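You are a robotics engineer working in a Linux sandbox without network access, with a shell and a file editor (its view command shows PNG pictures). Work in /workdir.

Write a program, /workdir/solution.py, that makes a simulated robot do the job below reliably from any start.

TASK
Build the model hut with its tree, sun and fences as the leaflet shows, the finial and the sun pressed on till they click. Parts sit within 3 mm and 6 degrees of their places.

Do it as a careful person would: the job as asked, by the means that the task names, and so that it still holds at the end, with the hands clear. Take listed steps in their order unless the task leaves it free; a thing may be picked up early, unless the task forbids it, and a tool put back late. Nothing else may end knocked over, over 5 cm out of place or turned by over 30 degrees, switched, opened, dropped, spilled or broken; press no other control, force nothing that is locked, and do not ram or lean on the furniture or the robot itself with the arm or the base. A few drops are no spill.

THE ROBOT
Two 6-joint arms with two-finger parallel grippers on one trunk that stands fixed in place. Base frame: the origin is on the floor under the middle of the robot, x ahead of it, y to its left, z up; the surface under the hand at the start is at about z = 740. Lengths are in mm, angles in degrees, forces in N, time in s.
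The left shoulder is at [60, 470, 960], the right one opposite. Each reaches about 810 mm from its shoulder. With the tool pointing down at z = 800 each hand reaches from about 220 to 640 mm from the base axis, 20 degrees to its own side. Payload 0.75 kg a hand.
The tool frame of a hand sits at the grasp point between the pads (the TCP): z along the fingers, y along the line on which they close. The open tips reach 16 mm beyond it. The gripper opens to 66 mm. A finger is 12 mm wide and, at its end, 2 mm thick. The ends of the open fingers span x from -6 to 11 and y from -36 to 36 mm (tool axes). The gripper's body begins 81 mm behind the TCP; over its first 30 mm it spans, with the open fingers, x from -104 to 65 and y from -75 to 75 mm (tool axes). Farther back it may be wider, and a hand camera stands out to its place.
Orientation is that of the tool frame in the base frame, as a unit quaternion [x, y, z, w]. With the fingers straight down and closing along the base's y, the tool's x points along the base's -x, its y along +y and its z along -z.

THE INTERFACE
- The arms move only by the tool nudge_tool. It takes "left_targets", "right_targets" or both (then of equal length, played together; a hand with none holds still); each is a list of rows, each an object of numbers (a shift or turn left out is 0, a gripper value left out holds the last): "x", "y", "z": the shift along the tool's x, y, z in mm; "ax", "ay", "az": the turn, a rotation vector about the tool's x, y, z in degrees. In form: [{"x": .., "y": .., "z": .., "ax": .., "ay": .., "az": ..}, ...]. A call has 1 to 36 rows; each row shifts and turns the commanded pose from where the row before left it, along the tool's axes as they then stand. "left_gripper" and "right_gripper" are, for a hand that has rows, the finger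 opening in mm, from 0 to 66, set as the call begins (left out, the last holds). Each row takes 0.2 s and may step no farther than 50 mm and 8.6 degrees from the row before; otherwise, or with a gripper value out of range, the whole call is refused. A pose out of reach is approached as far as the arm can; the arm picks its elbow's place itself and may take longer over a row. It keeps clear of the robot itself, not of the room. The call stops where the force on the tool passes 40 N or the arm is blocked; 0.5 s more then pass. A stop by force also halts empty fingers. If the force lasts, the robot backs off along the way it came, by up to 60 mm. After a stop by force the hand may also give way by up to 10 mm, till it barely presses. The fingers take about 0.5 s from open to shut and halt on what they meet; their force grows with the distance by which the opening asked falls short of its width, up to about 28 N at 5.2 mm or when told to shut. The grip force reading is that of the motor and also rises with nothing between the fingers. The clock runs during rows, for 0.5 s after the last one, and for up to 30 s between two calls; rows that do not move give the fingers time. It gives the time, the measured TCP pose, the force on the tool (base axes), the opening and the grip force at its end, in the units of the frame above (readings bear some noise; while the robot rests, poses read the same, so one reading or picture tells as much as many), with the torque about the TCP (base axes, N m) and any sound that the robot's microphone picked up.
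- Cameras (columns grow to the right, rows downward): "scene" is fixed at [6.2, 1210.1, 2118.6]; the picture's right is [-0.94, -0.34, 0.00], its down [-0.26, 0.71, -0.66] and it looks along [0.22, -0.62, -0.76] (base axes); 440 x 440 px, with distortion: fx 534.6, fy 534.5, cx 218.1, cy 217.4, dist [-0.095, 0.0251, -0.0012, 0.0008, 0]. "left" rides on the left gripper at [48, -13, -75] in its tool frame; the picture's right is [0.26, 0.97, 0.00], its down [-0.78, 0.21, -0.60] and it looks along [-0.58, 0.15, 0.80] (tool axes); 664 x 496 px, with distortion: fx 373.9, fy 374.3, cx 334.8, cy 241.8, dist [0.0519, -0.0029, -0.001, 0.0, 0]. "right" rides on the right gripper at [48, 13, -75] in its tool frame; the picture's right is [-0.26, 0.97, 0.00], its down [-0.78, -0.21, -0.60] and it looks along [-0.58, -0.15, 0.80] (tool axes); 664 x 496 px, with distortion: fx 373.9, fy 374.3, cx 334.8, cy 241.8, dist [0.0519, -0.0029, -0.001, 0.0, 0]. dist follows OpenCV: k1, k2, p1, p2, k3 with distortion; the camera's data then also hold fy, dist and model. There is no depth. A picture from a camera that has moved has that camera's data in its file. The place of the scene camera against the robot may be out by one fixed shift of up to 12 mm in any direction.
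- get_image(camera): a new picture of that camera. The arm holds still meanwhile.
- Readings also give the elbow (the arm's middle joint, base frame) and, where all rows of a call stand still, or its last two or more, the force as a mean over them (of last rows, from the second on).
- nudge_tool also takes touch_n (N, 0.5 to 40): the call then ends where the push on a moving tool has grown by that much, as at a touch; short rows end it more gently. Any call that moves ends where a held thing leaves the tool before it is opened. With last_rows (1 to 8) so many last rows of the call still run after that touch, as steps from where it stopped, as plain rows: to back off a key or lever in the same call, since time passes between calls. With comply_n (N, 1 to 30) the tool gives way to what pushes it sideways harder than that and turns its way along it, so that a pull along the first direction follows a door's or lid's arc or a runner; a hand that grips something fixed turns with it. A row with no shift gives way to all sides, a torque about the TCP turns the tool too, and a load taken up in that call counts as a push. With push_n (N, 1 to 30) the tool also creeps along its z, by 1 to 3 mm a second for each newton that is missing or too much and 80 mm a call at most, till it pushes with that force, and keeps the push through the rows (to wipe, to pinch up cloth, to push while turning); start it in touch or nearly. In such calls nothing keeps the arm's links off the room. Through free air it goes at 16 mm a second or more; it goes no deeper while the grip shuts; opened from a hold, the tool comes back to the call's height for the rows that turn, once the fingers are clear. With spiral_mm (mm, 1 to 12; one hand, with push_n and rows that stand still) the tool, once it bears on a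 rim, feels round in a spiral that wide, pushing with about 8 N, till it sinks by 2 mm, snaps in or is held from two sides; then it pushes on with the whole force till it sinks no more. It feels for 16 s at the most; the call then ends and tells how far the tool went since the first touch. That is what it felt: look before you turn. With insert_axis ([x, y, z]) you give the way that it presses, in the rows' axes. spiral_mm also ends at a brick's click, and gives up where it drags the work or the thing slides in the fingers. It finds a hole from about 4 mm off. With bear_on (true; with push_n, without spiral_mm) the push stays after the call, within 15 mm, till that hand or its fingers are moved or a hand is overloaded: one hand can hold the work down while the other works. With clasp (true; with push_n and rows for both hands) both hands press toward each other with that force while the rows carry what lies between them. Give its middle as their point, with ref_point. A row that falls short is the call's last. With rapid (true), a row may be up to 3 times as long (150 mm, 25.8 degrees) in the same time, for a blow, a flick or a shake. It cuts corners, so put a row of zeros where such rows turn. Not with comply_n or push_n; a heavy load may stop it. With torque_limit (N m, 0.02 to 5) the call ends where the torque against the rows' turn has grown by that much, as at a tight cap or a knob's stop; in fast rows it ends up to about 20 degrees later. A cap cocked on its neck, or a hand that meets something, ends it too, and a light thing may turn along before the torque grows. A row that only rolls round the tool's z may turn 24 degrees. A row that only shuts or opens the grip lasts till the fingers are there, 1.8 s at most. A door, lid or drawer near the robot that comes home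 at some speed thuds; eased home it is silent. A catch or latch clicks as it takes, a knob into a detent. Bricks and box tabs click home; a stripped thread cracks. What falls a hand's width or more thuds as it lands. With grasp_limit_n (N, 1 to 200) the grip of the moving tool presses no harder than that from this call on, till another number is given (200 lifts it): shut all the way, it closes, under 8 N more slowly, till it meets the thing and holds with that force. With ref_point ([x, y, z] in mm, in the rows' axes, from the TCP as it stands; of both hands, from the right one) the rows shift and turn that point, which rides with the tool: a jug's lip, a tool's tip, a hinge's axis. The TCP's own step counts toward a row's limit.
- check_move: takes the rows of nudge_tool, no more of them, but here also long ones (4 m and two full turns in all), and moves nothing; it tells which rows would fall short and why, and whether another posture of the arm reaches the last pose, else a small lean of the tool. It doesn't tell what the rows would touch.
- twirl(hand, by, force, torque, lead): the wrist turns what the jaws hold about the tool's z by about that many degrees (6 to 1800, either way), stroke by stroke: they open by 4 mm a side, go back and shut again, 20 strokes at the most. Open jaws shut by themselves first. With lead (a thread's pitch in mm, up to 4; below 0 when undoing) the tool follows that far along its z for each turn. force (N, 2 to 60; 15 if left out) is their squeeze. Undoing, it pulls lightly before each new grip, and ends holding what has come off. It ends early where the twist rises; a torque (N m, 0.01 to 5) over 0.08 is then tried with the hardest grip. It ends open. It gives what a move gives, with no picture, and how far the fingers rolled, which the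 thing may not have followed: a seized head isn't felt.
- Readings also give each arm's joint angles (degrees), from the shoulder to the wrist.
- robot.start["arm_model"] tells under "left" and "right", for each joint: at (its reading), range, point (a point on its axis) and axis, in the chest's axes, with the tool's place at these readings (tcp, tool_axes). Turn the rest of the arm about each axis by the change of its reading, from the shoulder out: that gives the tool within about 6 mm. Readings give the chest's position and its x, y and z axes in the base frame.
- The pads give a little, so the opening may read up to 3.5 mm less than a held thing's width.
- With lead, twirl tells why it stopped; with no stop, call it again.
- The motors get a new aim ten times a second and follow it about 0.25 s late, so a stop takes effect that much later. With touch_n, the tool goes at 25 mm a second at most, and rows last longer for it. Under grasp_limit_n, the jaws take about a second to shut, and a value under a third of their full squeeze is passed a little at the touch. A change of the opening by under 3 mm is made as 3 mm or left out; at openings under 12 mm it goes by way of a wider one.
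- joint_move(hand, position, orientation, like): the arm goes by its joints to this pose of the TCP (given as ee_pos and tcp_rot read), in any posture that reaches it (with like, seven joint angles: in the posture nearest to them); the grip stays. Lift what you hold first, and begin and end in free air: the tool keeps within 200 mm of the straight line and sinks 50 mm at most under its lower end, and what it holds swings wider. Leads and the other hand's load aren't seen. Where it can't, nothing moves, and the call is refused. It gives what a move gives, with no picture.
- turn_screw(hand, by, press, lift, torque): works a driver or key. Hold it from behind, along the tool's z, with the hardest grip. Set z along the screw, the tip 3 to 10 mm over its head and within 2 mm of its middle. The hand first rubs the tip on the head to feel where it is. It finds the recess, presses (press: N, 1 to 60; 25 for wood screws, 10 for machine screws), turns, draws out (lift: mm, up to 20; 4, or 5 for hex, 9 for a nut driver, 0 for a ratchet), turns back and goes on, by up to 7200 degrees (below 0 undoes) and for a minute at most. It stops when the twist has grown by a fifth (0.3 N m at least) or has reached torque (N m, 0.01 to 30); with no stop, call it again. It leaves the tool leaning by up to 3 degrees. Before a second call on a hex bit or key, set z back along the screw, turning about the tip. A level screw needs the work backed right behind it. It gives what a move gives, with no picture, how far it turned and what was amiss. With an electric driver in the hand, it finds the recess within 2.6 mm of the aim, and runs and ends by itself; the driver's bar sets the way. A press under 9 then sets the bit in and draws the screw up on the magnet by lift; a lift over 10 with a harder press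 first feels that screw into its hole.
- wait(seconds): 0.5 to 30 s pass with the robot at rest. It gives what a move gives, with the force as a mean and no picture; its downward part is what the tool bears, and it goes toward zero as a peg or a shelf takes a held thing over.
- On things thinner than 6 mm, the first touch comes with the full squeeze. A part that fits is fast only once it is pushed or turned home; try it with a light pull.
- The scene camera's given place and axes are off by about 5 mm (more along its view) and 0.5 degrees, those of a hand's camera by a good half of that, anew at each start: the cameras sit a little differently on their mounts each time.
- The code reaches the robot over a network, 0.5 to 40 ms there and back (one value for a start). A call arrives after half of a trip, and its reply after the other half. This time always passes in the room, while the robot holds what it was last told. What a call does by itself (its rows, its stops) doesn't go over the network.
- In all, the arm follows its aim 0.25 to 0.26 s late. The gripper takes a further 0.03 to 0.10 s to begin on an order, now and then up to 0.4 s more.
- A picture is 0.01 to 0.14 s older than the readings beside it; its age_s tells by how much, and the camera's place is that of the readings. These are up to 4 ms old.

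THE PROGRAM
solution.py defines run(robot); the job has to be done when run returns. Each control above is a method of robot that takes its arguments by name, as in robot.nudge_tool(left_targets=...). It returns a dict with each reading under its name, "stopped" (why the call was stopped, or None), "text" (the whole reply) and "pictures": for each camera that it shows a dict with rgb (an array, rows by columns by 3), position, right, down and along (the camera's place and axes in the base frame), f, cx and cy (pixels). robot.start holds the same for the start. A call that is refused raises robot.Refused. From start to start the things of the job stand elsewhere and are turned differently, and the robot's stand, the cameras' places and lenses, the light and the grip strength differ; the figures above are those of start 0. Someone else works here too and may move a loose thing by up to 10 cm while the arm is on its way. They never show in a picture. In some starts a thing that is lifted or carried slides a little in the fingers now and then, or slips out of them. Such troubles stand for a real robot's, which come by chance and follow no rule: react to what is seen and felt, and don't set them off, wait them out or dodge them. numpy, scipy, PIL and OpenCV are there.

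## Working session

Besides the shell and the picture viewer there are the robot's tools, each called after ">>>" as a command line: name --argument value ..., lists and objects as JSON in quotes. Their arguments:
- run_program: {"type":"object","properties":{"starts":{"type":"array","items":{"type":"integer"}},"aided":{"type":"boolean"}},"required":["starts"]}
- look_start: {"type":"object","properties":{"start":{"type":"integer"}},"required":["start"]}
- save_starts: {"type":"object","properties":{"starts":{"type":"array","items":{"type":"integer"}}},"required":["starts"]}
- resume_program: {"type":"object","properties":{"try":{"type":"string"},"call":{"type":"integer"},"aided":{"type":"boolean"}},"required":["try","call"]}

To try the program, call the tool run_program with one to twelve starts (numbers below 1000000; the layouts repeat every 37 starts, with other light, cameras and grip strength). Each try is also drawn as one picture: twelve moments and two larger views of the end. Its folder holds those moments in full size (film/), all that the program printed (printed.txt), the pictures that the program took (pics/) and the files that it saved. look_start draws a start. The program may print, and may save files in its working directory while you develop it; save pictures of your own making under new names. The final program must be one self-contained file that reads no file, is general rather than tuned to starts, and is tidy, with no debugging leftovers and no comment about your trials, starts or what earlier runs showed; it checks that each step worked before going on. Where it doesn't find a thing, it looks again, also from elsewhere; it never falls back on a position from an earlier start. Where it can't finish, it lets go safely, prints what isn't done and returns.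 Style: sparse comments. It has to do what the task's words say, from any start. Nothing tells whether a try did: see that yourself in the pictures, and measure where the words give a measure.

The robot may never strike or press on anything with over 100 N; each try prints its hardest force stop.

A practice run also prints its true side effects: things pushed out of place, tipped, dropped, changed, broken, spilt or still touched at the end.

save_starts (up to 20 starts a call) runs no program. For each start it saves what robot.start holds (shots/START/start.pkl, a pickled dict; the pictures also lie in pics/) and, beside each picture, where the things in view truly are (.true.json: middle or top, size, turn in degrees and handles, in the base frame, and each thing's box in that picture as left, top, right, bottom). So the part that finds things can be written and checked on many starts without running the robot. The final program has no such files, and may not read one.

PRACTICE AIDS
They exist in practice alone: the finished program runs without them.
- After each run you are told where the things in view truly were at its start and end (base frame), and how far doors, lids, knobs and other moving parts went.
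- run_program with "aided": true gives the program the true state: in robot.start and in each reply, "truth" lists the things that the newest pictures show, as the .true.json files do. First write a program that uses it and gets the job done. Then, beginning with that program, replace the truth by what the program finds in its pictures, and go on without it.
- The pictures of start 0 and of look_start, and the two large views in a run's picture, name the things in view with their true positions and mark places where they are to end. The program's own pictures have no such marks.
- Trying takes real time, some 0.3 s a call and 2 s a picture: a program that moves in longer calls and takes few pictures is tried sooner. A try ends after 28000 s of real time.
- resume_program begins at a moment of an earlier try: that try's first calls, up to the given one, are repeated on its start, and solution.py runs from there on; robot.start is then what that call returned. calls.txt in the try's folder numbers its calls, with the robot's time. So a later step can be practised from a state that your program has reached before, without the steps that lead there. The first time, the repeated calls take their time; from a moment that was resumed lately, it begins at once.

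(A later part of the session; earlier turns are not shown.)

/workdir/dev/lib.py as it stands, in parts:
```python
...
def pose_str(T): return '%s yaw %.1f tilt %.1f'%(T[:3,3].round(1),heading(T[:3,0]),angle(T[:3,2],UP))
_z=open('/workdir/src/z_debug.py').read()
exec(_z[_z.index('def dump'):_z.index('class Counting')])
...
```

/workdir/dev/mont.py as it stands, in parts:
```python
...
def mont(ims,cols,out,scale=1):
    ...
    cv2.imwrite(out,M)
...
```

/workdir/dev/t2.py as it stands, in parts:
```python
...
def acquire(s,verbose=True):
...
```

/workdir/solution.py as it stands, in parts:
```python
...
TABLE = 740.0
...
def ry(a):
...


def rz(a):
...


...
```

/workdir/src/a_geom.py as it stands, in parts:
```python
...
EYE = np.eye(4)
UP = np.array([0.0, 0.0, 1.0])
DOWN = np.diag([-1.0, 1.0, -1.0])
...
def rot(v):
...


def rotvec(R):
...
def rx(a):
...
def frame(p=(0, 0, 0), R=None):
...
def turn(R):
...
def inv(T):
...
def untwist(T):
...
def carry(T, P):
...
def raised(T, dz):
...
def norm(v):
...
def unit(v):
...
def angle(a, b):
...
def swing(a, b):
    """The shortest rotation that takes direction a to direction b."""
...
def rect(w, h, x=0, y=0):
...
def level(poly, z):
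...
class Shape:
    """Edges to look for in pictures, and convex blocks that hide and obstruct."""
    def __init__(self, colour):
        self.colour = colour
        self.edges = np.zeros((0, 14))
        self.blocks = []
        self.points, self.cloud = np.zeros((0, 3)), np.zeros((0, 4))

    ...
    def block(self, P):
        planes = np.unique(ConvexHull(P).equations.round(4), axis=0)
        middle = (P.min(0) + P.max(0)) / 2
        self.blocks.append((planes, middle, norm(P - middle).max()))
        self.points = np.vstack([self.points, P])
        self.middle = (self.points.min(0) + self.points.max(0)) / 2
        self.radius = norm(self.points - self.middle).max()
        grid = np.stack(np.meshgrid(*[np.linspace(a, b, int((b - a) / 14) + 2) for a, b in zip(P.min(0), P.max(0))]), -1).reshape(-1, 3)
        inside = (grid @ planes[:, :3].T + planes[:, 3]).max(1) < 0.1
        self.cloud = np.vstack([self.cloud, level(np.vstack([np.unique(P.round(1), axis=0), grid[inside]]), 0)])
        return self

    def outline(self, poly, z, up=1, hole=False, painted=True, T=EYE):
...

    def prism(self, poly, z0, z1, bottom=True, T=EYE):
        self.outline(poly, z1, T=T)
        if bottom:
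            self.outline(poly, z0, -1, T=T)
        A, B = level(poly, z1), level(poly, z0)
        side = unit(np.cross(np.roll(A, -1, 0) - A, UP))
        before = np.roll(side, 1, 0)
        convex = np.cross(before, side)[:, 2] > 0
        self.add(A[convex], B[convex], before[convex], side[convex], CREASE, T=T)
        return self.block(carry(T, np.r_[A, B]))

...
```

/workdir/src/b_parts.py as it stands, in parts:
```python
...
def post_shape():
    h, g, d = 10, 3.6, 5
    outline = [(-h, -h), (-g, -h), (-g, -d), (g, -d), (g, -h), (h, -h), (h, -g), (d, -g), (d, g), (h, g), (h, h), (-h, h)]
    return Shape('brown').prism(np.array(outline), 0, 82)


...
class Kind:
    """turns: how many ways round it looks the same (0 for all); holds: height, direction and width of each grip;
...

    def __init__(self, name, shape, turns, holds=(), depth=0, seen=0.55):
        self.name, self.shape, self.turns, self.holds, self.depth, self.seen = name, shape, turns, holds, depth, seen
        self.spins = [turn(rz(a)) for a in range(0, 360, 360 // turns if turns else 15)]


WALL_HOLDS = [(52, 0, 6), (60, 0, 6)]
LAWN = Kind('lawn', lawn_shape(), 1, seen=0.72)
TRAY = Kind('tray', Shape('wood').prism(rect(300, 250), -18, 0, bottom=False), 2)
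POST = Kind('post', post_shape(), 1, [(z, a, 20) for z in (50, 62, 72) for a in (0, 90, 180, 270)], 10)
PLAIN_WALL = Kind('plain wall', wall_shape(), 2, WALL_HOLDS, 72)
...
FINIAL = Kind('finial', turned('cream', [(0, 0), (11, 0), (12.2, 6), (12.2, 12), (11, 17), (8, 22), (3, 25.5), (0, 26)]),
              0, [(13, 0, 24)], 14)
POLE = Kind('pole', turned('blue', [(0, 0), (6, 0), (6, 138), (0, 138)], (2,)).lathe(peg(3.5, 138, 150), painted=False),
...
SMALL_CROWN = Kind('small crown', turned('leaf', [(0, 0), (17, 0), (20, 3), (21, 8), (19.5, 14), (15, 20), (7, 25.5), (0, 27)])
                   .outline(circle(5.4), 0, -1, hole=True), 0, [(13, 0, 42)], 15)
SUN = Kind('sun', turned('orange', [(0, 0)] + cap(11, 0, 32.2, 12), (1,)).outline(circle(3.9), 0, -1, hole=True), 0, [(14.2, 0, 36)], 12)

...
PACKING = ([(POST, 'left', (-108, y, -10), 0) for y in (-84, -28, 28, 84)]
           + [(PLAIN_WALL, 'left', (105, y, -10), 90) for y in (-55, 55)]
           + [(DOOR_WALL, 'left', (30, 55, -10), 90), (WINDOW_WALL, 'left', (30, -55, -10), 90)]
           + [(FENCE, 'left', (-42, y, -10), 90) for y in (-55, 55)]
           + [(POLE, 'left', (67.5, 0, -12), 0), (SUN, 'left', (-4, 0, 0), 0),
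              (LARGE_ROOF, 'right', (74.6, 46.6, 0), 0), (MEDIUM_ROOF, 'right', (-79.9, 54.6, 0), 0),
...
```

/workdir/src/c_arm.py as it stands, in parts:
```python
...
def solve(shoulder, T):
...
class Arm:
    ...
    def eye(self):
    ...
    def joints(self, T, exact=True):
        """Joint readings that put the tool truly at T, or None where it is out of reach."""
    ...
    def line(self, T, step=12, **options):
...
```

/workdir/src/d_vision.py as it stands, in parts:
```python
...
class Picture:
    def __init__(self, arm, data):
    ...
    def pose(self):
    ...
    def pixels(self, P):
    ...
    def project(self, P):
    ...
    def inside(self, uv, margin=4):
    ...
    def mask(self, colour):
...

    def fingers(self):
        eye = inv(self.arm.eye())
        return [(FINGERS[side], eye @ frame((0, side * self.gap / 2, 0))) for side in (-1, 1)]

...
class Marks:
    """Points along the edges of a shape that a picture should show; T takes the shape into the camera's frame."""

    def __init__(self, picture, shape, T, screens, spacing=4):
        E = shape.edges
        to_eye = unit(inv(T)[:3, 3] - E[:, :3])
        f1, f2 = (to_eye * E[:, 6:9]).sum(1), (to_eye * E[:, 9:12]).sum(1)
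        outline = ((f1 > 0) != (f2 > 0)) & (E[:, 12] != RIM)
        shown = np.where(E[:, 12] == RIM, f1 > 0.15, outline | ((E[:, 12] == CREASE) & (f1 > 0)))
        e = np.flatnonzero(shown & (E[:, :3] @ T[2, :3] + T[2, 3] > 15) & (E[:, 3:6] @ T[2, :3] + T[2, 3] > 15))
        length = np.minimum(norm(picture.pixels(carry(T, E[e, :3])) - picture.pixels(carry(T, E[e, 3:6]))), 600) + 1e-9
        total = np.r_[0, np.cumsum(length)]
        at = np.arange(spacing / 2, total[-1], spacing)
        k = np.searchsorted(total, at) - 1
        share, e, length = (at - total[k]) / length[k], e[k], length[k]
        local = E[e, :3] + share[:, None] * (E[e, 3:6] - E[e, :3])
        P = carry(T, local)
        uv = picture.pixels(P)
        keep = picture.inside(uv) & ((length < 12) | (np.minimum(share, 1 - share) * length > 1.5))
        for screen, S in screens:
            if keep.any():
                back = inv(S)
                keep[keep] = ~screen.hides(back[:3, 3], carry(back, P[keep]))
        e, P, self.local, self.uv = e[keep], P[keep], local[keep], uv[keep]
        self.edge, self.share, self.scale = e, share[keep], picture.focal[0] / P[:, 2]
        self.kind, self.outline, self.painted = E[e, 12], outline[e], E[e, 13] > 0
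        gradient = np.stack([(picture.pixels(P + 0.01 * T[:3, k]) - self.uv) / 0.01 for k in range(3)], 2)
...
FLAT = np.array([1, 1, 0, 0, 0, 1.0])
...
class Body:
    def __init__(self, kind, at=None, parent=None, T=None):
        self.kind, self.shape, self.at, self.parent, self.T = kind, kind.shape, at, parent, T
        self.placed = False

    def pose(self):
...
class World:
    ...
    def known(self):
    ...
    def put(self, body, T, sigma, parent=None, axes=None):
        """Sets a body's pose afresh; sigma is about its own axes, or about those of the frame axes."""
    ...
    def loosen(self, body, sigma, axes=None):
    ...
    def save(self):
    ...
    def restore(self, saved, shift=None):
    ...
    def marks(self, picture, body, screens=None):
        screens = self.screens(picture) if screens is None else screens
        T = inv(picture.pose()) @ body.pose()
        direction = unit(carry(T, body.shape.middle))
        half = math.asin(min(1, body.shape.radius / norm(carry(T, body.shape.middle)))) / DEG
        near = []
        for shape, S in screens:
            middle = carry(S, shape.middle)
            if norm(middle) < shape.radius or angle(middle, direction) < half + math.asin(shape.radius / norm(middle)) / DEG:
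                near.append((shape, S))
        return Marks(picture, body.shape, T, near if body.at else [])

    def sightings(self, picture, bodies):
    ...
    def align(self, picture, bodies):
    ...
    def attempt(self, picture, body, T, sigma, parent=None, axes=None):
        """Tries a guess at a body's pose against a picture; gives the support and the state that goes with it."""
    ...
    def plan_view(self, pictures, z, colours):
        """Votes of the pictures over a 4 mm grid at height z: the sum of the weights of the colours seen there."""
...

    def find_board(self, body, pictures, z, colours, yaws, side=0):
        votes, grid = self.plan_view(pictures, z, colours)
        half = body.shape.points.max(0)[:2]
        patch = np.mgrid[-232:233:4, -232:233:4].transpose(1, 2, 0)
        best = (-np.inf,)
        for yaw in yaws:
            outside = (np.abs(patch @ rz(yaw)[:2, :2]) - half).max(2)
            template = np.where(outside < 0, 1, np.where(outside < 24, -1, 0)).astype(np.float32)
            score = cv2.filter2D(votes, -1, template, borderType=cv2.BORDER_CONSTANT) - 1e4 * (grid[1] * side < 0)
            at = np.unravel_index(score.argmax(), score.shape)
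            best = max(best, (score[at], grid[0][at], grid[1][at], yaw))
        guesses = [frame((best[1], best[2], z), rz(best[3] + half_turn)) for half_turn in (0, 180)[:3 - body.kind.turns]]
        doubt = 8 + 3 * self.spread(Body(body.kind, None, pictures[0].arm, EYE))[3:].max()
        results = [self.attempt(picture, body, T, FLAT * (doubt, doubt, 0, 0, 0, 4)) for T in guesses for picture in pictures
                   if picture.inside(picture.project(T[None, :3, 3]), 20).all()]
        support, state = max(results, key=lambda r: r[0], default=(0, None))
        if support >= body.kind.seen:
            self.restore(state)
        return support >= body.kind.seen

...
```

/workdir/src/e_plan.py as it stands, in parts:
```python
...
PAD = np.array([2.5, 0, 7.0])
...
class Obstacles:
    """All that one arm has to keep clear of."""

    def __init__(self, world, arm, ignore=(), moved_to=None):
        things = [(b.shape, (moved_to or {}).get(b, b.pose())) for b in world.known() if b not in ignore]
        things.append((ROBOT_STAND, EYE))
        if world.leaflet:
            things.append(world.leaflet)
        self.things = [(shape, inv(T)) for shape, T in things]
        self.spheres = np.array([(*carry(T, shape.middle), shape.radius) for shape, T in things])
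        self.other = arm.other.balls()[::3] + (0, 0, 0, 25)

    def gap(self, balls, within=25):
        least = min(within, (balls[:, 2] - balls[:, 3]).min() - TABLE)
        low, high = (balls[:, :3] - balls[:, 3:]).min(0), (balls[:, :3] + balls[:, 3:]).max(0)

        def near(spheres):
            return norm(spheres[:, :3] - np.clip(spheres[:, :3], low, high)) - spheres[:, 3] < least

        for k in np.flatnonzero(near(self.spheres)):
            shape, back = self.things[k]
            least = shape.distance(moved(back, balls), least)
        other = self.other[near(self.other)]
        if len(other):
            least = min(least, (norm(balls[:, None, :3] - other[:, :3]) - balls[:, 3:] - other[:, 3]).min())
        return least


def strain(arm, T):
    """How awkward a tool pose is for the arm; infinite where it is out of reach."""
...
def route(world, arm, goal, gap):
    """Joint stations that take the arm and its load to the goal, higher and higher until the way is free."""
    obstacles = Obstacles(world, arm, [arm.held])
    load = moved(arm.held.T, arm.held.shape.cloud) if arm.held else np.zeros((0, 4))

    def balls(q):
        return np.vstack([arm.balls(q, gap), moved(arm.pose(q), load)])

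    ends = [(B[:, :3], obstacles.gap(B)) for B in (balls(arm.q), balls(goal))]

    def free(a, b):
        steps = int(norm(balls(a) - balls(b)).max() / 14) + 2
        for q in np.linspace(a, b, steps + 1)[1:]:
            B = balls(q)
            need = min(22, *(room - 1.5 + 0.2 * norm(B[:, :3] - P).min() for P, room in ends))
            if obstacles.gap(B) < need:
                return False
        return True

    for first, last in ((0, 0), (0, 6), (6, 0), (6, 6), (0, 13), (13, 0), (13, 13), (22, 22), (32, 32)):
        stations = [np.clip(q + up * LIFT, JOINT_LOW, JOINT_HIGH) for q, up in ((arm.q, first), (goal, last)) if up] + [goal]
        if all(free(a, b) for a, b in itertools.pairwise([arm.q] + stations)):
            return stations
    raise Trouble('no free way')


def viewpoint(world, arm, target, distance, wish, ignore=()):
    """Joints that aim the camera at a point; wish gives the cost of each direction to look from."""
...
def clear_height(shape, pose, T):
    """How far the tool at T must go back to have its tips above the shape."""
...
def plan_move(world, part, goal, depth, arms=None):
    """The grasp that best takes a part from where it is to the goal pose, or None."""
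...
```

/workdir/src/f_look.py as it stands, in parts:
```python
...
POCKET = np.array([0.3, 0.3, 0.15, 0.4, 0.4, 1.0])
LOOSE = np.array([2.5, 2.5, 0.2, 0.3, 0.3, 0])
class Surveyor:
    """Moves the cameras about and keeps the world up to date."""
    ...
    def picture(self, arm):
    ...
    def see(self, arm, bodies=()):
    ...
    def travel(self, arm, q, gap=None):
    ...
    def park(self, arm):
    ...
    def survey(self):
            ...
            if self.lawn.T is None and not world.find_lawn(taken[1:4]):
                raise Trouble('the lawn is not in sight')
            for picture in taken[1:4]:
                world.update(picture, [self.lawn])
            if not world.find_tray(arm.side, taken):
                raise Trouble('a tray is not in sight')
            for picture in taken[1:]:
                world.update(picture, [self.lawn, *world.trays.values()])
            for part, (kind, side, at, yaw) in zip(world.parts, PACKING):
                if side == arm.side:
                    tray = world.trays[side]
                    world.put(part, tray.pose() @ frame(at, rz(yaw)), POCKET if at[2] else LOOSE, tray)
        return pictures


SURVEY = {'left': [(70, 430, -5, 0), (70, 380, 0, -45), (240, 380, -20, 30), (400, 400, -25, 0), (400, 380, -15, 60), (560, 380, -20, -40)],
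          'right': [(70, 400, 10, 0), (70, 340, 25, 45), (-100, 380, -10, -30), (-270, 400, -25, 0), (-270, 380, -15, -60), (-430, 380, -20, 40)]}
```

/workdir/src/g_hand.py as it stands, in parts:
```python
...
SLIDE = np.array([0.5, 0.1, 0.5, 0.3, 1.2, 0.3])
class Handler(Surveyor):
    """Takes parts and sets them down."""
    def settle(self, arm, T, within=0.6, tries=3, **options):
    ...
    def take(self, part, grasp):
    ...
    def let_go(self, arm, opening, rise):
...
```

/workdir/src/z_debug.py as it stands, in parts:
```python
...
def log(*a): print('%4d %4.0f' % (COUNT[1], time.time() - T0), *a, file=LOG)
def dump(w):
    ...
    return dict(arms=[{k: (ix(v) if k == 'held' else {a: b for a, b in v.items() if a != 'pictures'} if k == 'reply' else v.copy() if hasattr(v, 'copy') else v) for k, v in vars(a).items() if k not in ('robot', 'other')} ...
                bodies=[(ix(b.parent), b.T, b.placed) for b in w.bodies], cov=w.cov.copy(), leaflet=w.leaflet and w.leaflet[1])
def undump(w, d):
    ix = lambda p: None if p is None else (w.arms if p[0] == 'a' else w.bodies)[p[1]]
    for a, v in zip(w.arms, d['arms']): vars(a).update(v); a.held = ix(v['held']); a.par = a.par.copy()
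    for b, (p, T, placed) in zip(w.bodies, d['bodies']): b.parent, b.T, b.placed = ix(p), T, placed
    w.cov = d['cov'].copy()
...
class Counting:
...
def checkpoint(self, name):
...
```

View /workdir/v/a.png

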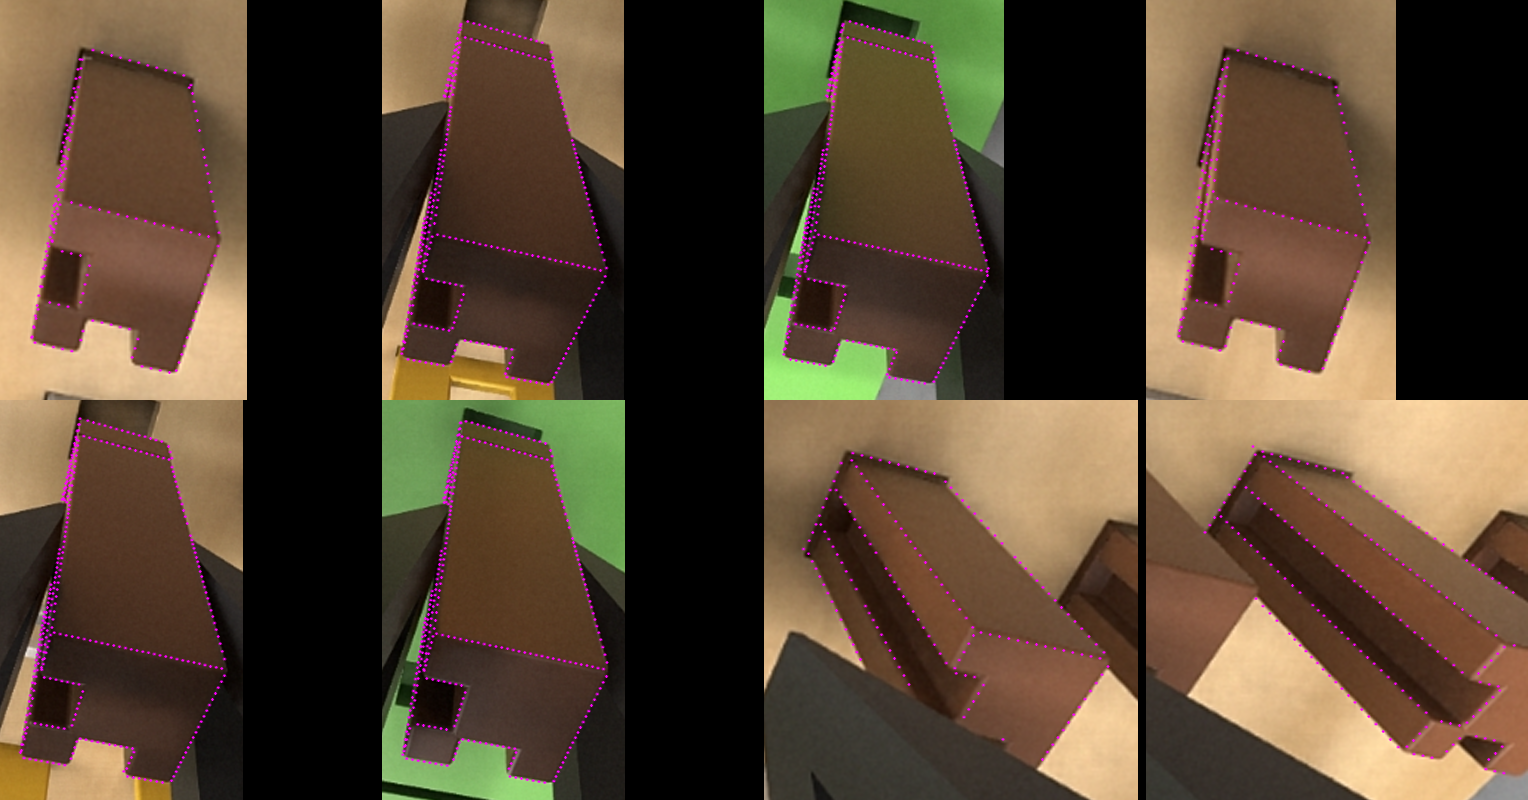

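```bash
cd /workdir && cat > dev/q3.py <<'E'
from lib import *
from t2 import acquire
ims=[]
for s in (5,8,15,17,29,34):
    w,PP=acquire(s,False); P=PP['left']+PP['right']
    grid=np.mgrid[900:200:-2,700:-600:-2]; X=level(grid.reshape(2,-1).T,TABLE); acc=[]
    for p in P:
        uv=p.project(X).round().astype(int); ins=p.inside(uv,0); u,v=uv[ins].T; c=np.full((len(X),3),np.nan); c[ins]=np.where(p.mask('black')[v,u][:,None],np.nan,p.rgb[v,u]); acc.append(c)
    import warnings; warnings.simplefilter('ignore')
    im=np.nan_to_num(np.nanmedian(acc,0)).reshape(*grid.shape[1:],3)[:,:,::-1].astype(np.uint8).copy()
    for x in (600,700): im[(900-x)//2,::4]=(0,0,255)
    for y in (-200,0,200): im[::4,(700-y)//2]=(0,0,255)
    ims.append(im)
mont(ims,3,'v/a.png')
E
python dev/q3.py >/dev/null && echo ok
```

```text
ok
```

View /workdir/v/a.png

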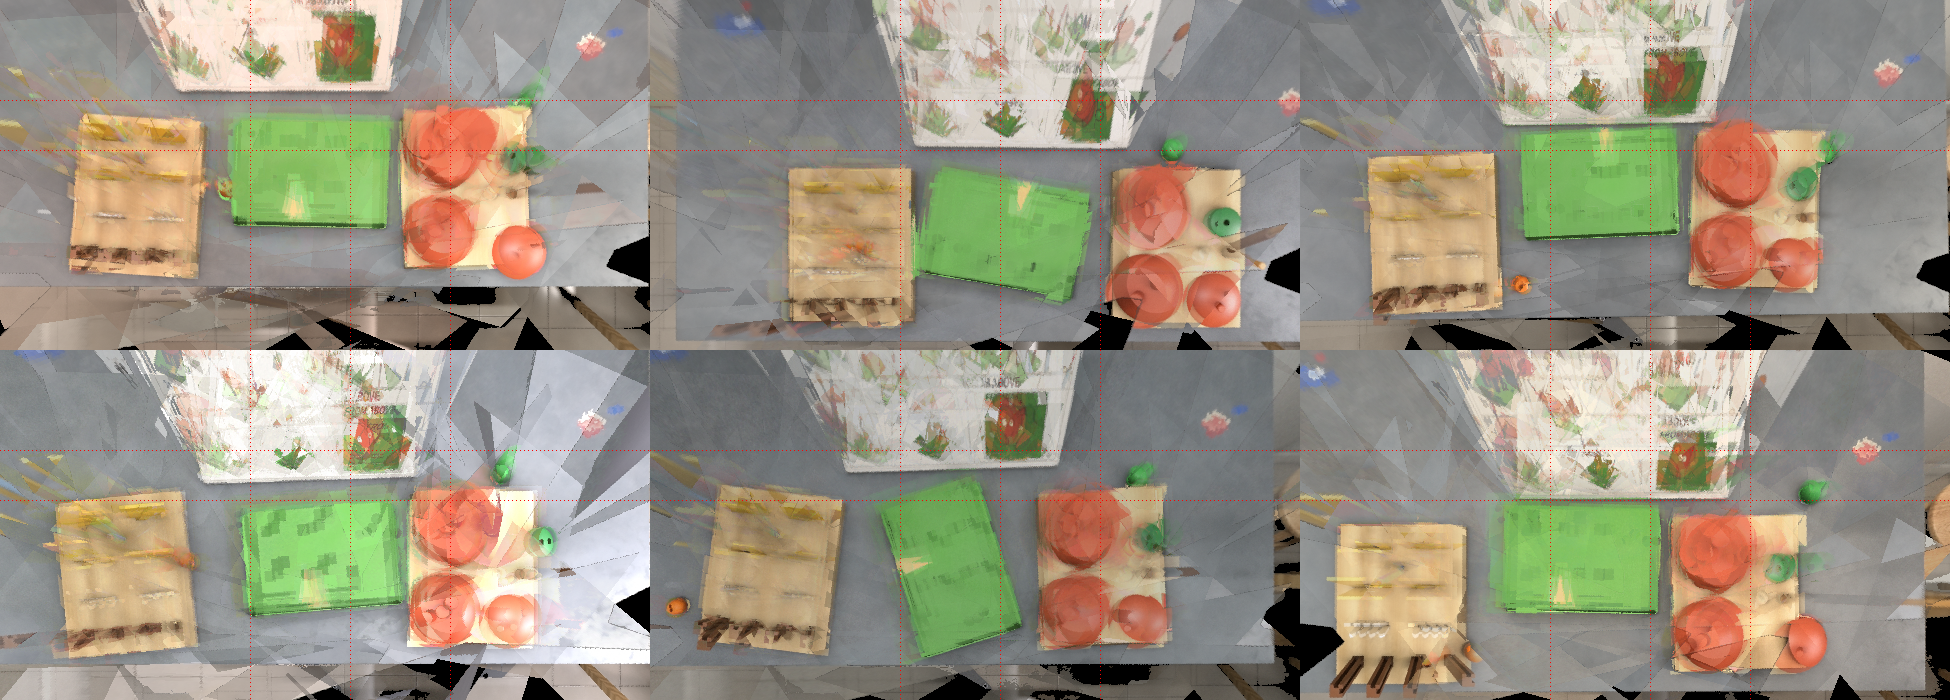

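```bash
cd /workdir && python - <<'E'
p='src/d_vision.py'; s=open(p).read()
a=s.index("    def find_board(")
b=s.index("        guesses = [frame((best[1]")
s=s[:a]+'''    def best_place(self, pictures, z, colours, half, yaws, allowed):
        """The rectangle of that half size which holds the most votes and has the fewest round it."""
        votes, grid = self.plan_view(pictures, z, colours)
        patch = np.mgrid[-248:249:4, -248:249:4].transpose(1, 2, 0)
        best = (-np.inf,)
        for yaw in yaws:
            local = patch @ rz(yaw)[:2, :2]
            outside = (np.abs(local) - half).max(2)
            template = np.where(outside < 0, 1, np.where((outside < 24) & allowed(local, None), -1, 0)).astype(np.float32)
            score = cv2.filter2D(votes, -1, template, borderType=cv2.BORDER_CONSTANT) - 1e4 * ~allowed(None, grid)
            at = np.unravel_index(score.argmax(), score.shape)
            best = max(best, (score[at], grid[0][at], grid[1][at], yaw))
        return frame((best[1], best[2], z), rz(best[3]))

    def find_board(self, body, pictures, z, colours, yaws, side=0):
        half = body.shape.points.max(0)[:2]
        place = self.best_place(pictures, z, colours, np.r_[-half, half], yaws, side)
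'''+s[b:]
s=s.replace("guesses = [frame((best[1], best[2], z), rz(best[3] + half_turn)) for half_turn in (0, 180)[:3 - body.kind.turns]]","guesses = [place @ turn(rz(half_turn)) for half_turn in ((0,) if side else (0, 180))]")
s=s.replace('''    def best_place(self, pictures, z, colours, half, yaws, allowed):
        """The rectangle of that half size which holds the most votes and has the fewest round it."""''','''    def best_place(self, pictures, z, colours, box, yaws, side=0, open_behind=False):
        """Where the box holds the most votes and has the fewest round it."""''')
s=s.replace("""            outside = (np.abs(local) - half).max(2)
            template = np.where(outside < 0, 1, np.where((outside < 24) & allowed(local, None), -1, 0)).astype(np.float32)
            score = cv2.filter2D(votes, -1, template, borderType=cv2.BORDER_CONSTANT) - 1e4 * ~allowed(None, grid)
""","""            outside = np.maximum(box[:2] - local, local - box[2:]).max(2)
            border = (outside < 24) & ((local[..., 0] < box[2]) | (not open_behind))
            template = np.where(outside < 0, 1, np.where(border, -1, 0)).astype(np.float32)
            score = cv2.filter2D(votes, -1, template, borderType=cv2.BORDER_CONSTANT) - 1e4 * (grid[1] * side < 0)
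""")
s+='''
    def find_leaflet(self, pictures):
        self.leaflet = LEAFLET, self.best_place(pictures, TABLE, {'white': 2}, np.array([0, -216, 24, 216]), range(-20, 21, 2), 0, True)
'''
s=s.replace("""        return Marks(picture, body.shape, T, near if body.at else [])
""","""        sunk = -body.T[2, 3] if body.parent in self.bodies[:3] else 0
        return Marks(picture, body.shape, T, near if body.at else [], sunk + 3 if sunk > 5 else -np.inf)
""")
s=s.replace("def __init__(self, picture, shape, T, screens, spacing=4):","def __init__(self, picture, shape, T, screens, floor=-np.inf, spacing=4):")
s=s.replace("keep = picture.inside(uv) & (","keep = picture.inside(uv) & (local[:, 2] > floor) & (")
open(p,'w').write(s)
E
cat > dev/f2.py <<'E'
from fit import *
from t2 import acquire
def make(W=215,lean=30,H=300):
    return Shape('white').prism(rect(2,2*W,1,0),0,H,T=turn(ry(lean)))
obs=[]
for s in (5,8,15,17,29,34):
    w,PP=acquire(s,False); P=PP['left']+PP['right']; LEAFLET=None
    import lib; lib.LEAFLET=None
    w.find_leaflet(P); T=w.leaflet[1]; w.leaflet=None; print('leaflet',pose_str(T))
    sc={}
    for lean in range(10,70,5):
        b=Body(Kind('l',make(lean=lean),1),w.parts[0].at); w.bodies[3]=b; r=[]
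        for p in P:
            v=w.attempt(p,b,T,FLAT*(4,4,0,0,0,1))[0]
            if v: r.append(v)
        sc[lean]=round(float(np.mean(r)),2)
    print(sc)
E
python dev/f2.py | grep -v '^lawn\|^tray'
```

```text
leaflet [714. 132. 740.] yaw 0.0 tilt 0.0
{10: 0.72, 15: 0.74, 20: 0.77, 25: 0.83, 30: 0.97, 35: 0.88, 40: 0.81, 45: 0.81, 50: 0.8, 55: 0.82, 60: 0.8, 65: 0.84}
leaflet [602. -44. 740.] yaw 0.0 tilt 0.0
{10: 0.65, 15: 0.68, 20: 0.69, 25: 0.77, 30: 1.0, 35: 0.82, 40: 0.76, 45: 0.65, 50: 0.72, 55: 0.67, 60: 0.63, 65: 0.67}
leaflet [654.  80. 740.] yaw 2.0 tilt 0.0
{10: 0.58, 15: 0.62, 20: 0.68, 25: 0.73, 30: 0.92, 35: 0.76, 40: 0.71, 45: 0.66, 50: 0.66, 55: 0.67, 60: 0.64, 65: 0.69}
leaflet [638.  88. 740.] yaw 2.0 tilt 0.0
{10: 0.68, 15: 0.7, 20: 0.74, 25: 0.84, 30: 0.94, 35: 0.81, 40: 0.76, 45: 0.75, 50: 0.73, 55: 0.72, 60: 0.73, 65: 0.73}
leaflet [662.  96. 740.] yaw 2.0 tilt 0.0
{10: 0.68, 15: 0.69, 20: 0.72, 25: 0.78, 30: 0.95, 35: 0.84, 40: 0.78, 45: 0.75, 50: 0.75, 55: 0.76, 60: 0.72, 65: 0.75}
leaflet [602.  52. 740.] yaw 0.0 tilt 0.0
{10: 0.72, 15: 0.72, 20: 0.72, 25: 0.75, 30: 0.96, 35: 0.78, 40: 0.66, 45: 0.62, 50: 0.63, 55: 0.64, 60: 0.6, 65: 0.67}
```

```bash
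cd /workdir && python - <<'E'
p='src/a_geom.py'; s=open(p).read()
s=s.replace("self.blocks = []","self.blocks, self.corners = [], []")
s=s.replace("""        self.points = np.vstack([self.points, P])
""","""        self.corners.append(np.unique(P.round(2), axis=0))
        self.points = np.vstack(self.corners)
""").replace("np.vstack([np.unique(P.round(1), axis=0), grid[inside]])","np.vstack([self.corners[-1], grid[inside]])")
s=s.replace("self.points, self.cloud = np.zeros((0, 3)), np.zeros((0, 4))","self.cloud = np.zeros((0, 4))")
s=s.replace("def prism(self, poly, z0, z1, bottom=True, T=EYE):\n        self.outline(poly, z1, T=T)","def prism(self, poly, z0, z1, bottom=True, top=True, T=EYE):\n        if top:\n            self.outline(poly, z1, T=T)")
open(p,'w').write(s)
p='src/b_parts.py'; s=open(p).read()
s=s.replace("h, g, d = 10, 3.6, 5","h, g, d = 9.95, 3.65, 4.85")
s=s.replace("prism(np.array(outline), 0, 82)","prism(np.array(outline), 12, 82, bottom=False).prism(rect(2 * h, 2 * h), 0, 12, top=False)")
s=s.replace("for a in (0, 90, 180, 270)], 10)","for a in (0, 90, 180, 270)], 12)")
s=s.replace("WALL_HOLDS = ","LEAFLET = Shape('white').block(np.vstack([level(rect(200, 440, 98), 0), level(rect(50, 440, 173), 262)]))\nWALL_HOLDS = ")
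open(p,'w').write(s)
p='src/d_vision.py'; s=open(p).read()
s=s.replace('''    def fingers(self):
''','''    def outlines(self, shape, T):
        """The convex outline of each block of a shape, in pixels."""
        T = inv(self.pose()) @ T
        blocks = [carry(T, P) for P in shape.corners]
        return [cv2.convexHull(self.pixels(P[P[:, 2] > 10]).astype(np.float32))[:, 0] for P in blocks if (P[:, 2] > 10).sum() > 2]

    def fingers(self):
''')
s=s.replace('''        self.placed = False
''','''        self.placed = self.sure = False
''')
open(p,'w').write(s)
p='src/e_plan.py'; s=open(p).read()
s=s.replace("def __init__(self, world, arm, ignore=(), moved_to=None):\n","def __init__(self, world, arm, ignore=(), moved_to=None, floor=TABLE):\n        self.floor = floor\n")
s=s.replace("(balls[:, 2] - balls[:, 3]).min() - TABLE)","(balls[:, 2] - balls[:, 3]).min() - self.floor)")
s=s.replace("""    obstacles = Obstacles(world, arm, [arm.held])
    load""","""    obstacles = Obstacles(world, arm, [arm.held], floor=TABLE + 45)
    load""")
open(p,'w').write(s)
p='src/z_debug.py'; s=open(p).read()
s=s.replace("(ix(b.parent), b.T, b.placed)","(ix(b.parent), b.T, (b.placed, b.sure))").replace("b.parent, b.T, b.placed = ix(p), T, placed","b.parent, b.T, (b.placed, b.sure) = ix(p), T, placed or (False, False)")
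open(p,'w').write(s)
E
cat > src/d_weigh.py <<'E'
# ---------------------------------------------------------------- finding loose parts

LOOK_ALIKES = [{'red', 'brown', 'orange', 'yellow'}, {'cream', 'white'}, {'leaf'}, {'blue'}]


def paint(image, polygons, value, grow=0):
    for polygon in polygons:
        points = np.round(np.clip(polygon, -4000, 4000) * 8).astype(np.int32)
        cv2.fillConvexPoly(image, points, value, shift=3)
        if grow:
            cv2.polylines(image, [points], True, value, grow, shift=3)
    return image


def unexplained(world, picture, part):
    """Where a picture has the part's colour with nothing known to account for it, and where it can tell at all."""
    colour = part.shape.colour
    alike = next(group for group in LOOK_ALIKES if colour in group)
    found, clear = picture.mask(colour).copy(), np.ones_like(picture.mask(colour))
    for shape, T in [(b.shape, b.pose()) for b in world.known() if b.sure and b is not part] + [world.leaflet]:
        if shape.colour in alike or shape is LEAFLET:
            paint(clear, picture.outlines(shape, T), 0, 5)
    for shape, T in picture.fingers():
        paint(clear, picture.outlines(shape, picture.pose() @ T), 0, 3)
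    found = cv2.morphologyEx(found & clear, cv2.MORPH_OPEN, np.ones((3, 3), np.uint8))
    return found, clear & (found | (1 - cv2.erode(picture.mask('black'), np.ones((9, 9), np.uint8))))


def likely_places(world, pictures, part, count=3):
    """Points where the pictures agree on a patch of the part's colour and size."""
    size = np.sort(np.ptp(part.shape.points, axis=0))
    grid = np.mgrid[200:760:4, -780:780:4]
    masks, places = [unexplained(world, p, part) for p in pictures], []
    inner, outer = (max(1, int(w / 8)) * 2 + 1 for w in (0.6 * size[1], 1.3 * size[2] + 16))
    for z in TABLE + size[0] / 2 + np.array([0, 12, 24]):
        P, votes, seen = level(grid.reshape(2, -1).T, z), 0, 0.7
        for picture, (found, clear) in zip(pictures, masks):
            uv = picture.project(P).round().astype(int)
            u, v = np.clip(uv, 0, picture.size - 1).T
            inside = picture.inside(uv, 0)
            votes, seen = votes + found[v, u] * inside, seen + clear[v, u] * inside
        share = (votes / seen).reshape(grid.shape[1:]).astype(np.float32) ** 2
        score = cv2.blur(share, (inner, inner)) - cv2.blur(share, (outer, outer))
        peaks = np.argwhere((score == cv2.dilate(score, np.ones((9, 9)))) & (score > 0.04))
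        places += [(score[i, j], np.r_[grid[:, i, j], z]) for i, j in peaks]
    chosen = []
    for score, place in sorted(places, key=lambda p: -p[0]):
        if all(norm(place - other) > 20 + size[2] / 2 for _, other in chosen):
            chosen.append((score, place))
    return chosen[:count]


def attitudes(kind):
    if kind.turns:
        faces = [np.eye(3), rx(180)] + [rx(90) @ rz(a) for a in (0, 90, 180, 270)]
        return [rz(yaw) @ R for R in faces for yaw in range(0, 360, 12)]
    k = np.arange(260)
    z = 1 - 2 * k / 259
    return [swing(UP, axis) for axis in np.c_[np.sqrt(1 - z * z)[:, None] * np.c_[np.cos(2.4 * k), np.sin(2.4 * k)], z]]


class Patch:
    """A small window of a picture round the patch of colour that is nearest to a place."""
    SIZE = 72

    def __init__(self, world, picture, part, place):
        self.picture, self.shape, self.camera = picture, part.shape, picture.pose()
        found, clear = unexplained(world, picture, part)
        self.range = carry(inv(self.camera), place)[2]
        self.zoom = self.SIZE / (2 * (1.7 * part.shape.radius + 14) * picture.focal[0] / self.range)
        self.origin = picture.project(place[None])[0] - self.SIZE / 2 / self.zoom
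        M = np.c_[np.eye(2), -self.origin] * self.zoom
        found, self.clear = (cv2.warpAffine(m, M, (self.SIZE,) * 2) for m in (found, clear))
        count, labels, stats, centres = cv2.connectedComponentsWithStats(found)
        weight = stats[:, 4] * np.exp(-np.square(norm(centres - self.SIZE / 2) / (0.25 * self.SIZE)))
        weight[0] = 0
        self.mask = ((weight > 0.3 * weight.max())[labels]).astype(np.uint8)
        self.centre = np.argwhere(self.mask).mean(0)[::-1] if self.mask.sum() > 20 else None
        self.filled = cv2.drawContours(self.mask.copy(), cv2.findContours(self.mask, cv2.RETR_EXTERNAL, cv2.CHAIN_APPROX_NONE)[0], -1, 1, -1)

    def compare(self, T, hollow):
        """The overlap with the shape at T, and two rows of the equations for the shift that centres it."""
        drawn = paint(np.zeros_like(self.mask), [(P - self.origin) * self.zoom for P in self.picture.outlines(self.shape, T)], 1) & self.clear
        moments = cv2.moments(drawn, True)
        if not moments['m00']:
            return 0, np.zeros((2, 4))
        overlap = (drawn & self.filled).sum() / (drawn | self.filled).sum()
        if hollow and T[:3, 2] @ unit(T[:3, 3] - self.camera[:3, 3]) > 0.35:
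            u, v = np.clip((self.picture.project(T[None, :3, 3])[0] - self.origin) * self.zoom, 0, self.SIZE - 1).round().astype(int)
            overlap += 0.2 * self.clear[v, u] * (1 if self.filled[v, u] and not self.mask[v, u] else -1)
        miss = (self.centre - np.array([moments['m10'], moments['m01']]) / moments['m00']) / self.zoom
        P = carry(inv(self.camera), carry(T, self.shape.middle))
        rows = np.c_[np.eye(2), -P[:2] / P[2]] @ self.camera[:3, :3].T
        return overlap, np.c_[rows, miss * P[2] / self.picture.focal]


def ground_height(world, point):
    boards = [b for b in world.bodies[:3] if (np.abs(carry(inv(b.pose()), point)[:2]) < b.shape.points.max(0)[:2]).all()]
    return max([b.pose()[2, 3] for b in boards], default=TABLE)


def fit_views(world, pictures, part, T, sigma, axes=None):
    """Fits a guess to several pictures; gives the mean support and the state that goes with it."""
    saved = world.save()
    world.put(part, T, sigma, axes=T @ frame(part.shape.middle) if axes is None else axes)
    for picture in pictures:
        world.align(picture, [part])
    support = [marks.support(p, part.shape.colour) for p in pictures for _, marks, _ in world.sightings(p, [part])]
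    state = world.save()
    world.restore(saved)
    return (np.mean(support) if len(support) > 1 else 0), state


def identify(world, pictures, part, place):
    """Finds the pose of a part near a place from close pictures; tells whether it did."""
    patches = [patch for patch in (Patch(world, p, part, place) for p in pictures) if patch.centre is not None]
    if len(patches) < 2:
        return False
    guesses, kind = [], part.kind
    for R in attitudes(kind):
        T = frame(place - R @ part.shape.middle, R)
        for _ in range(2 if guesses else 4):
            rows = np.vstack([patch.compare(T, False)[1] for patch in patches])
            T[:3, 3] += np.linalg.solve(rows[:, :3].T @ rows[:, :3] + 0.01 * np.eye(3), rows[:, :3].T @ rows[:, 3])
        place = carry(T, part.shape.middle) if not guesses else place
        guesses.append((np.mean([patch.compare(T, kind.hollow)[0] for patch in patches]), T))
    guesses.sort(key=lambda g: -g[0])
    if guesses[0][0] < 0.4:
        return False
    fits = [fit_views(world, pictures, part, T, (3, 3, 3, 7, 7, 7 * bool(kind.turns))) for _, T in guesses[:12 if kind.turns else 4]]
    support, state = max(fits, key=lambda fit: fit[0])
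    T = state[1][world.bodies.index(part)][1]
    middle = carry(T, part.shape.middle)
    standing = frame((*middle[:2], ground_height(world, middle)), swing(T[:3, 2], UP) @ T[:3, :3])
    upright = fit_views(world, pictures, part, standing, LOOSE + (0, 0, 0, 0, 0, 5 * bool(kind.turns)), standing)
    if upright[0] > support - 0.06 and (T[2, 2] > 0.95 or guesses[0][0] < np.mean([p.compare(standing, False)[0] for p in patches]) + 0.08):
        support, state = upright
    if support >= kind.seen:
        world.restore(state)
    return support >= kind.seen
E
python - <<'E'
p='/workdir/src/b_parts.py'; s=open(p).read()
s=s.replace("def __init__(self, name, shape, turns, holds=(), depth=0, seen=0.55):","def __init__(self, name, shape, turns, holds=(), depth=0, seen=0.55, hollow=False):")
s=s.replace("        self.spins =","        self.hollow = hollow\n        self.spins =")
s=s.replace("[(13, 0, 24)], 14)","[(13, 0, 24)], 14, hollow=True)").replace("[(13, 0, 42)], 15)","[(13, 0, 42)], 15, hollow=True)").replace("[(14.2, 0, 36)], 12)","[(14.2, 0, 36)], 12, hollow=True)")
open(p,'w').write(s)
p='/workdir/src/f_look.py'; s=open(p).read()
a=s.index("            for part, (kind, side, at, yaw)"); b=s.index("SURVEY = ")
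s=s[:a]+'''        world.find_leaflet(pictures[self.arms[0]] + pictures[self.arms[1]])
        for arm in self.arms:
            self.unpack(arm.side, pictures[arm][1:])
        for part in world.parts:
            if not part.sure:
                part.T = None
                for _, place in likely_places(world, pictures[self.arms[0]] + pictures[self.arms[1]], part, 1):
                    world.put(part, frame(place - part.shape.middle), [8] * 6)

    def unpack(self, side, pictures):
        """Checks which parts are where their tray keeps them."""
        world, tray = self.world, self.world.trays[side]
        packed = {part: entry[2:] for part, entry in zip(world.parts, PACKING) if entry[1] == side}
        for part, (at, yaw) in packed.items():
            world.put(part, tray.pose() @ frame(at, rz(yaw)), POCKET if at[2] else LOOSE, tray)
        for part in packed:
            support = []
            for picture in pictures:
                saved = world.save()
                support += world.align(picture, [part]).values()
                world.restore(saved)
            part.sure = bool(support) and np.sort(support)[-2:].mean() > part.kind.seen

    def views(self, arm, place, distance, count, ignore=()):
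        """Pictures of a place from several sides."""
        pictures, ways = [], []
        for _ in range(count):
            q = viewpoint(self.world, arm, place, distance,
                          lambda way: abs(way[2] - 0.8) + sum(4 * max(0, 1 - angle(way, w) / 65) for w in ways), ignore)
            if q is None:
                break
            self.travel(arm, q, 66)
            self.see(arm)
            pictures.append(self.last)
            ways.append(unit(self.last.pose()[:3, 3] - place))
        return pictures

    def nearest_arm(self, place):
        arm = min(self.arms, key=lambda a: norm(a.shoulder - place))
        self.park(arm.other)
        return arm

    def examine(self, part, place):
        arm = self.nearest_arm(place)
        pictures = self.views(arm, place, 170 + part.shape.radius, 3, [part])
        part.sure = len(pictures) > 1 and identify(self.world, pictures, part, place)
        return part.sure


'''+s[b:]
open(p,'w').write(s)
E
cat > src/t_insp.py <<'E'
def run(robot):
    h = Handler(Counting(robot)); w = h.world
    h.survey(); checkpoint(h, 'survey')
    for b in w.parts: log(b.kind.name, b.sure, None if b.T is None else b.pose()[:3, 3])
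    for b in w.parts:
        if not b.sure and b.T is not None:
            log('examine', b.kind.name, h.examine(b, carry(b.pose(), b.shape.middle)), b.pose()[:3, 3], b.pose()[:3, 2])
    for n in (11, 4, 6, 7, 8, 10, 12, 13, 14, 15, 16, 17, 18):
        part = w.parts[n]
        try:
            home = part.pose(); g = plan_move(w, part, home, 12, [w.arms[n > 11]]); arm = g.arm
            log(part.kind.name, 'plan', g.cost, g.tool[:3, 3], rotvec(DOWN.T @ g.tool[:3, :3]), g.open_start)
            sup = h.take(part, g); home = home @ g.start; log('take', sup, arm.gap, untwist(g.tool @ part.T))
            z = unit(np.array([0.3, -arm.sign, -0.1])); opts = []
            for roll in range(0, 360, 15):
                T = frame((420, 90 * arm.sign, 1010), rot(z * roll) @ swing(UP, z)); opts.append((strain(arm, T) + (2 * (1 - abs(T[2, 1]) ) if part.kind.turns else 0) - .3 * T[2, 0], T))
            h.travel(arm, arm.joints(min(opts, key=lambda o: o[0])[1])); w.loosen(part, SLIDE, arm.pose() @ frame(PAD)); h.see(arm, [part])
            for bearing, steep in ((0, 25), (-60, 25)):
                want = rz(arm.sign * (-75 + bearing)) @ ry(-steep)[:, 0]
                q = viewpoint(w, arm.other, carry(part.pose(), part.shape.middle * 0.6), 150 + part.shape.radius * 0.7, lambda way: angle(way, want) / 8)
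                if q is None: log('no view'); continue
                h.travel(arm.other, q, 66); h.see(arm.other, [part])
            h.park(arm.other)
            h.travel(arm, arm.joints(raised(home, 40) @ inv(part.T))); w.loosen(part, SLIDE, arm.pose() @ frame(PAD)); h.see(arm, [part])
            sunk = max(0, TABLE + 18 - home[2, 3]) if n != 18 else 0
            h.settle(arm, raised(home, sunk + 2) @ inv(part.T), 0.5); arm.line(raised(home, -0.5) @ inv(part.T), step=2, rest=1); log('back', untwist(inv(home) @ part.pose()))
            w.put(part, home, LOOSE); h.let_go(arm, g.open_start, clear_height(part.shape, home, arm.pose())); h.see(arm, [part])
        except (Trouble, AttributeError) as e:
            log('TROUBLE', part.kind.name, e)
            for a in w.arms:
                if a.held: return
E
dev/b.sh t_insp.py
cat > dev/t4.py <<'E'
from lib import *
from t2 import acquire
from lay import truth
for s in (5,8,15,17,29,34):
    w,PP=acquire(s,False); t=time.time(); P=PP['left']+PP['right']; w.find_leaflet(P)
    h=Surveyor.__new__(Surveyor); h.world=w
    for side in PP: h.unpack(side,PP[side][1:])
    for part in w.parts:
        if not part.sure:
            part.T=None; pl=likely_places(w,P,part); print('>',s,part.kind.name,[(round(float(a),2),b) for a,b in pl])
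            if pl:
                near=[p for p in P if p.inside(p.project(pl[0][1][None]),30).all()]; t=time.time()
                if identify(w,near[-4:],part,pl[0][1]): print('>    ',part.pose()[:3,3],part.pose()[:3,2],time.time()-t)
E
python dev/t4.py | grep '^>'
```

```text
built
> 5 sun [(0.34, array([516. , 256. , 756.1]))]
> 5 small roof [(0.43, array([ 404. , -328. ,  781.5])), (0.05, array([ 748. , -428. ,  781.5]))]
>     [ 400.46 -334.97  758.03] [0. 0. 1.] 1.9988462924957275
> 5 small crown [(0.46, array([ 684. , -344. ,  765.5]))]
>     [ 680.29 -341.9   752.55] [ 0.44 -0.03  0.9 ] 2.2455527782440186
> 8 sun [(0.58, array([400. , 264. , 756.1]))]
>     [387.35 263.07 761.97] [ 0.88 -0.11  0.46] 2.653028726577759
> 8 small crown [(0.48, array([ 592. , -344. ,  753.5]))]
>     [ 597.36 -344.48  742.59] [-0.09  0.18  0.98] 2.726870536804199
> 15 sun [(0.58, array([340. , 260. , 756.1]))]
> 15 small crown [(0.41, array([ 592. , -348. ,  765.5]))]
>     [ 591.17 -343.27  755.22] [-0.13 -0.56  0.82] 2.690924644470215
> 17 sun [(0.61, array([476. , 324. , 756.1])), (0.06, array([ 220. , -704. ,  756.1])), (0.05, array([ 236. , -676. ,  780.1]))]
>     [488.5  320.71 771.62] [-0.97  0.2  -0.11] 1.9733376502990723
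> 17 trunk [(0.65, array([ 456., -348.,  773.])), (0.37, array([464., 324., 761.])), (0.34, array([ 524., -612.,  749.]))]
> 17 large crown [(0.43, array([ 648., -300.,  751.])), (0.38, array([ 520., -380.,  775.]))]
>     [ 646.27 -295.91  766.72] [-0.22 -0.   -0.97] 1.9817733764648438
> 17 small crown [(0.36, array([ 524. , -380. ,  777.5])), (0.35, array([ 640. , -288. ,  765.5]))]
> 29 sun [(0.49, array([392. , 632. , 768.1]))]
>     [399.83 647.25 759.19] [-0.6  -0.74 -0.3 ] 1.4000403881072998
> 29 small crown [(0.46, array([ 628. , -264. ,  765.5]))]
> 34 door wall [(0.08, array([412., 576., 767.]))]
> 34 sun [(0.31, array([308. , 372. , 756.1]))]
> 34 small roof [(0.39, array([ 328. , -308. ,  757.5])), (0.13, array([ 676. , -416. ,  757.5]))]
>     [ 319.66 -304.32  755.12] [ 0.01 -0.31  0.95] 2.1134607791900635
> 34 small crown [(0.43, array([ 616. , -316. ,  753.5]))]
>     [ 616.81 -316.97  740.85] [-0.37  0.16  0.92] 2.7726502418518066
```

>>> run_program --starts '[8]'

```text
start 8: the program ran to its end; ended at 370 s after 182 calls; force stops 0; side effects: hut tier is still touched; picture: runs/010_start8/film.png
truly, at the start (base frame, mm): model lawn middle [430.0, -12.0, 753.0], turned 80.0 degrees; grooved corner post middle [302.0, 379.0, 789.0], turned -90.0 degrees; grooved corner post middle [302.0, 323.0, 789.0], turned -90.0 degrees; grooved corner post middle [302.0, 267.0, 789.0], turned -90.0 degrees; grooved corner post middle [302.0, 211.0, 789.0], turned -90.0 degrees; door wall middle [440.0, 350.0, 783.0], turned -90.0 degrees; window wall middle [440.0, 240.0, 783.0], turned -90.0 degrees; plain wall middle [515.0, 350.0, 783.0], turned -90.0 degrees; plain wall middle [515.0, 240.0, 783.0], turned -90.0 degrees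; picket fence middle [368.0, 350.0, 770.0], turned -90.0 degrees; picket fence middle [368.0, 240.0, 770.0], turned -90.0 degrees; large roof tier middle [484.0, -299.0, 772.0], turned -90.0 degrees; medium roof tier middle [330.0, -291.0, 776.0], turned -90.0 degrees; small roof tier middle [312.0, -419.0, 775.0], turned -90.0 degrees; tree trunk middle [402.0, -445.0, 801.0], turned -90.0 degrees; small tree crown middle [600.0, -341.0, 753.0], turned -178.0 degrees
truly, at the end (base frame, mm): model lawn middle [430.0, -12.0, 753.0], turned 80.0 degrees; grooved corner post middle [302.0, 379.0, 789.0], turned -90.0 degrees; grooved corner post middle [302.0, 323.0, 789.0], turned -90.0 degrees; grooved corner post middle [302.0, 267.0, 789.0], turned -90.0 degrees; grooved corner post middle [302.0, 211.0, 789.0], turned -90.0 degrees; door wall middle [440.0, 351.0, 783.0], turned -90.0 degrees; window wall middle [440.0, 239.0, 783.0], turned -90.0 degrees; picket fence middle [368.0, 350.0, 770.0], turned -90.0 degrees; picket fence middle [368.0, 240.0, 770.0], turned -90.0 degrees; large roof tier middle [485.0, -298.0, 772.0], turned -90.0 degrees; medium roof tier middle [335.0, -291.0, 819.0], turned -91.0 degrees; small roof tier middle [312.0, -419.0, 775.0], turned -90.0 degrees; tree trunk middle [402.0, -445.0, 801.0], turned -90.0 degrees; large tree crown middle [460.0, -433.0, 769.0], turned -90.0 degrees; small tree crown middle [600.0, -341.0, 753.0], turned -178.0 degrees; sun pole middle [478.0, 295.0, 821.0], turned -92.0 degrees
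```

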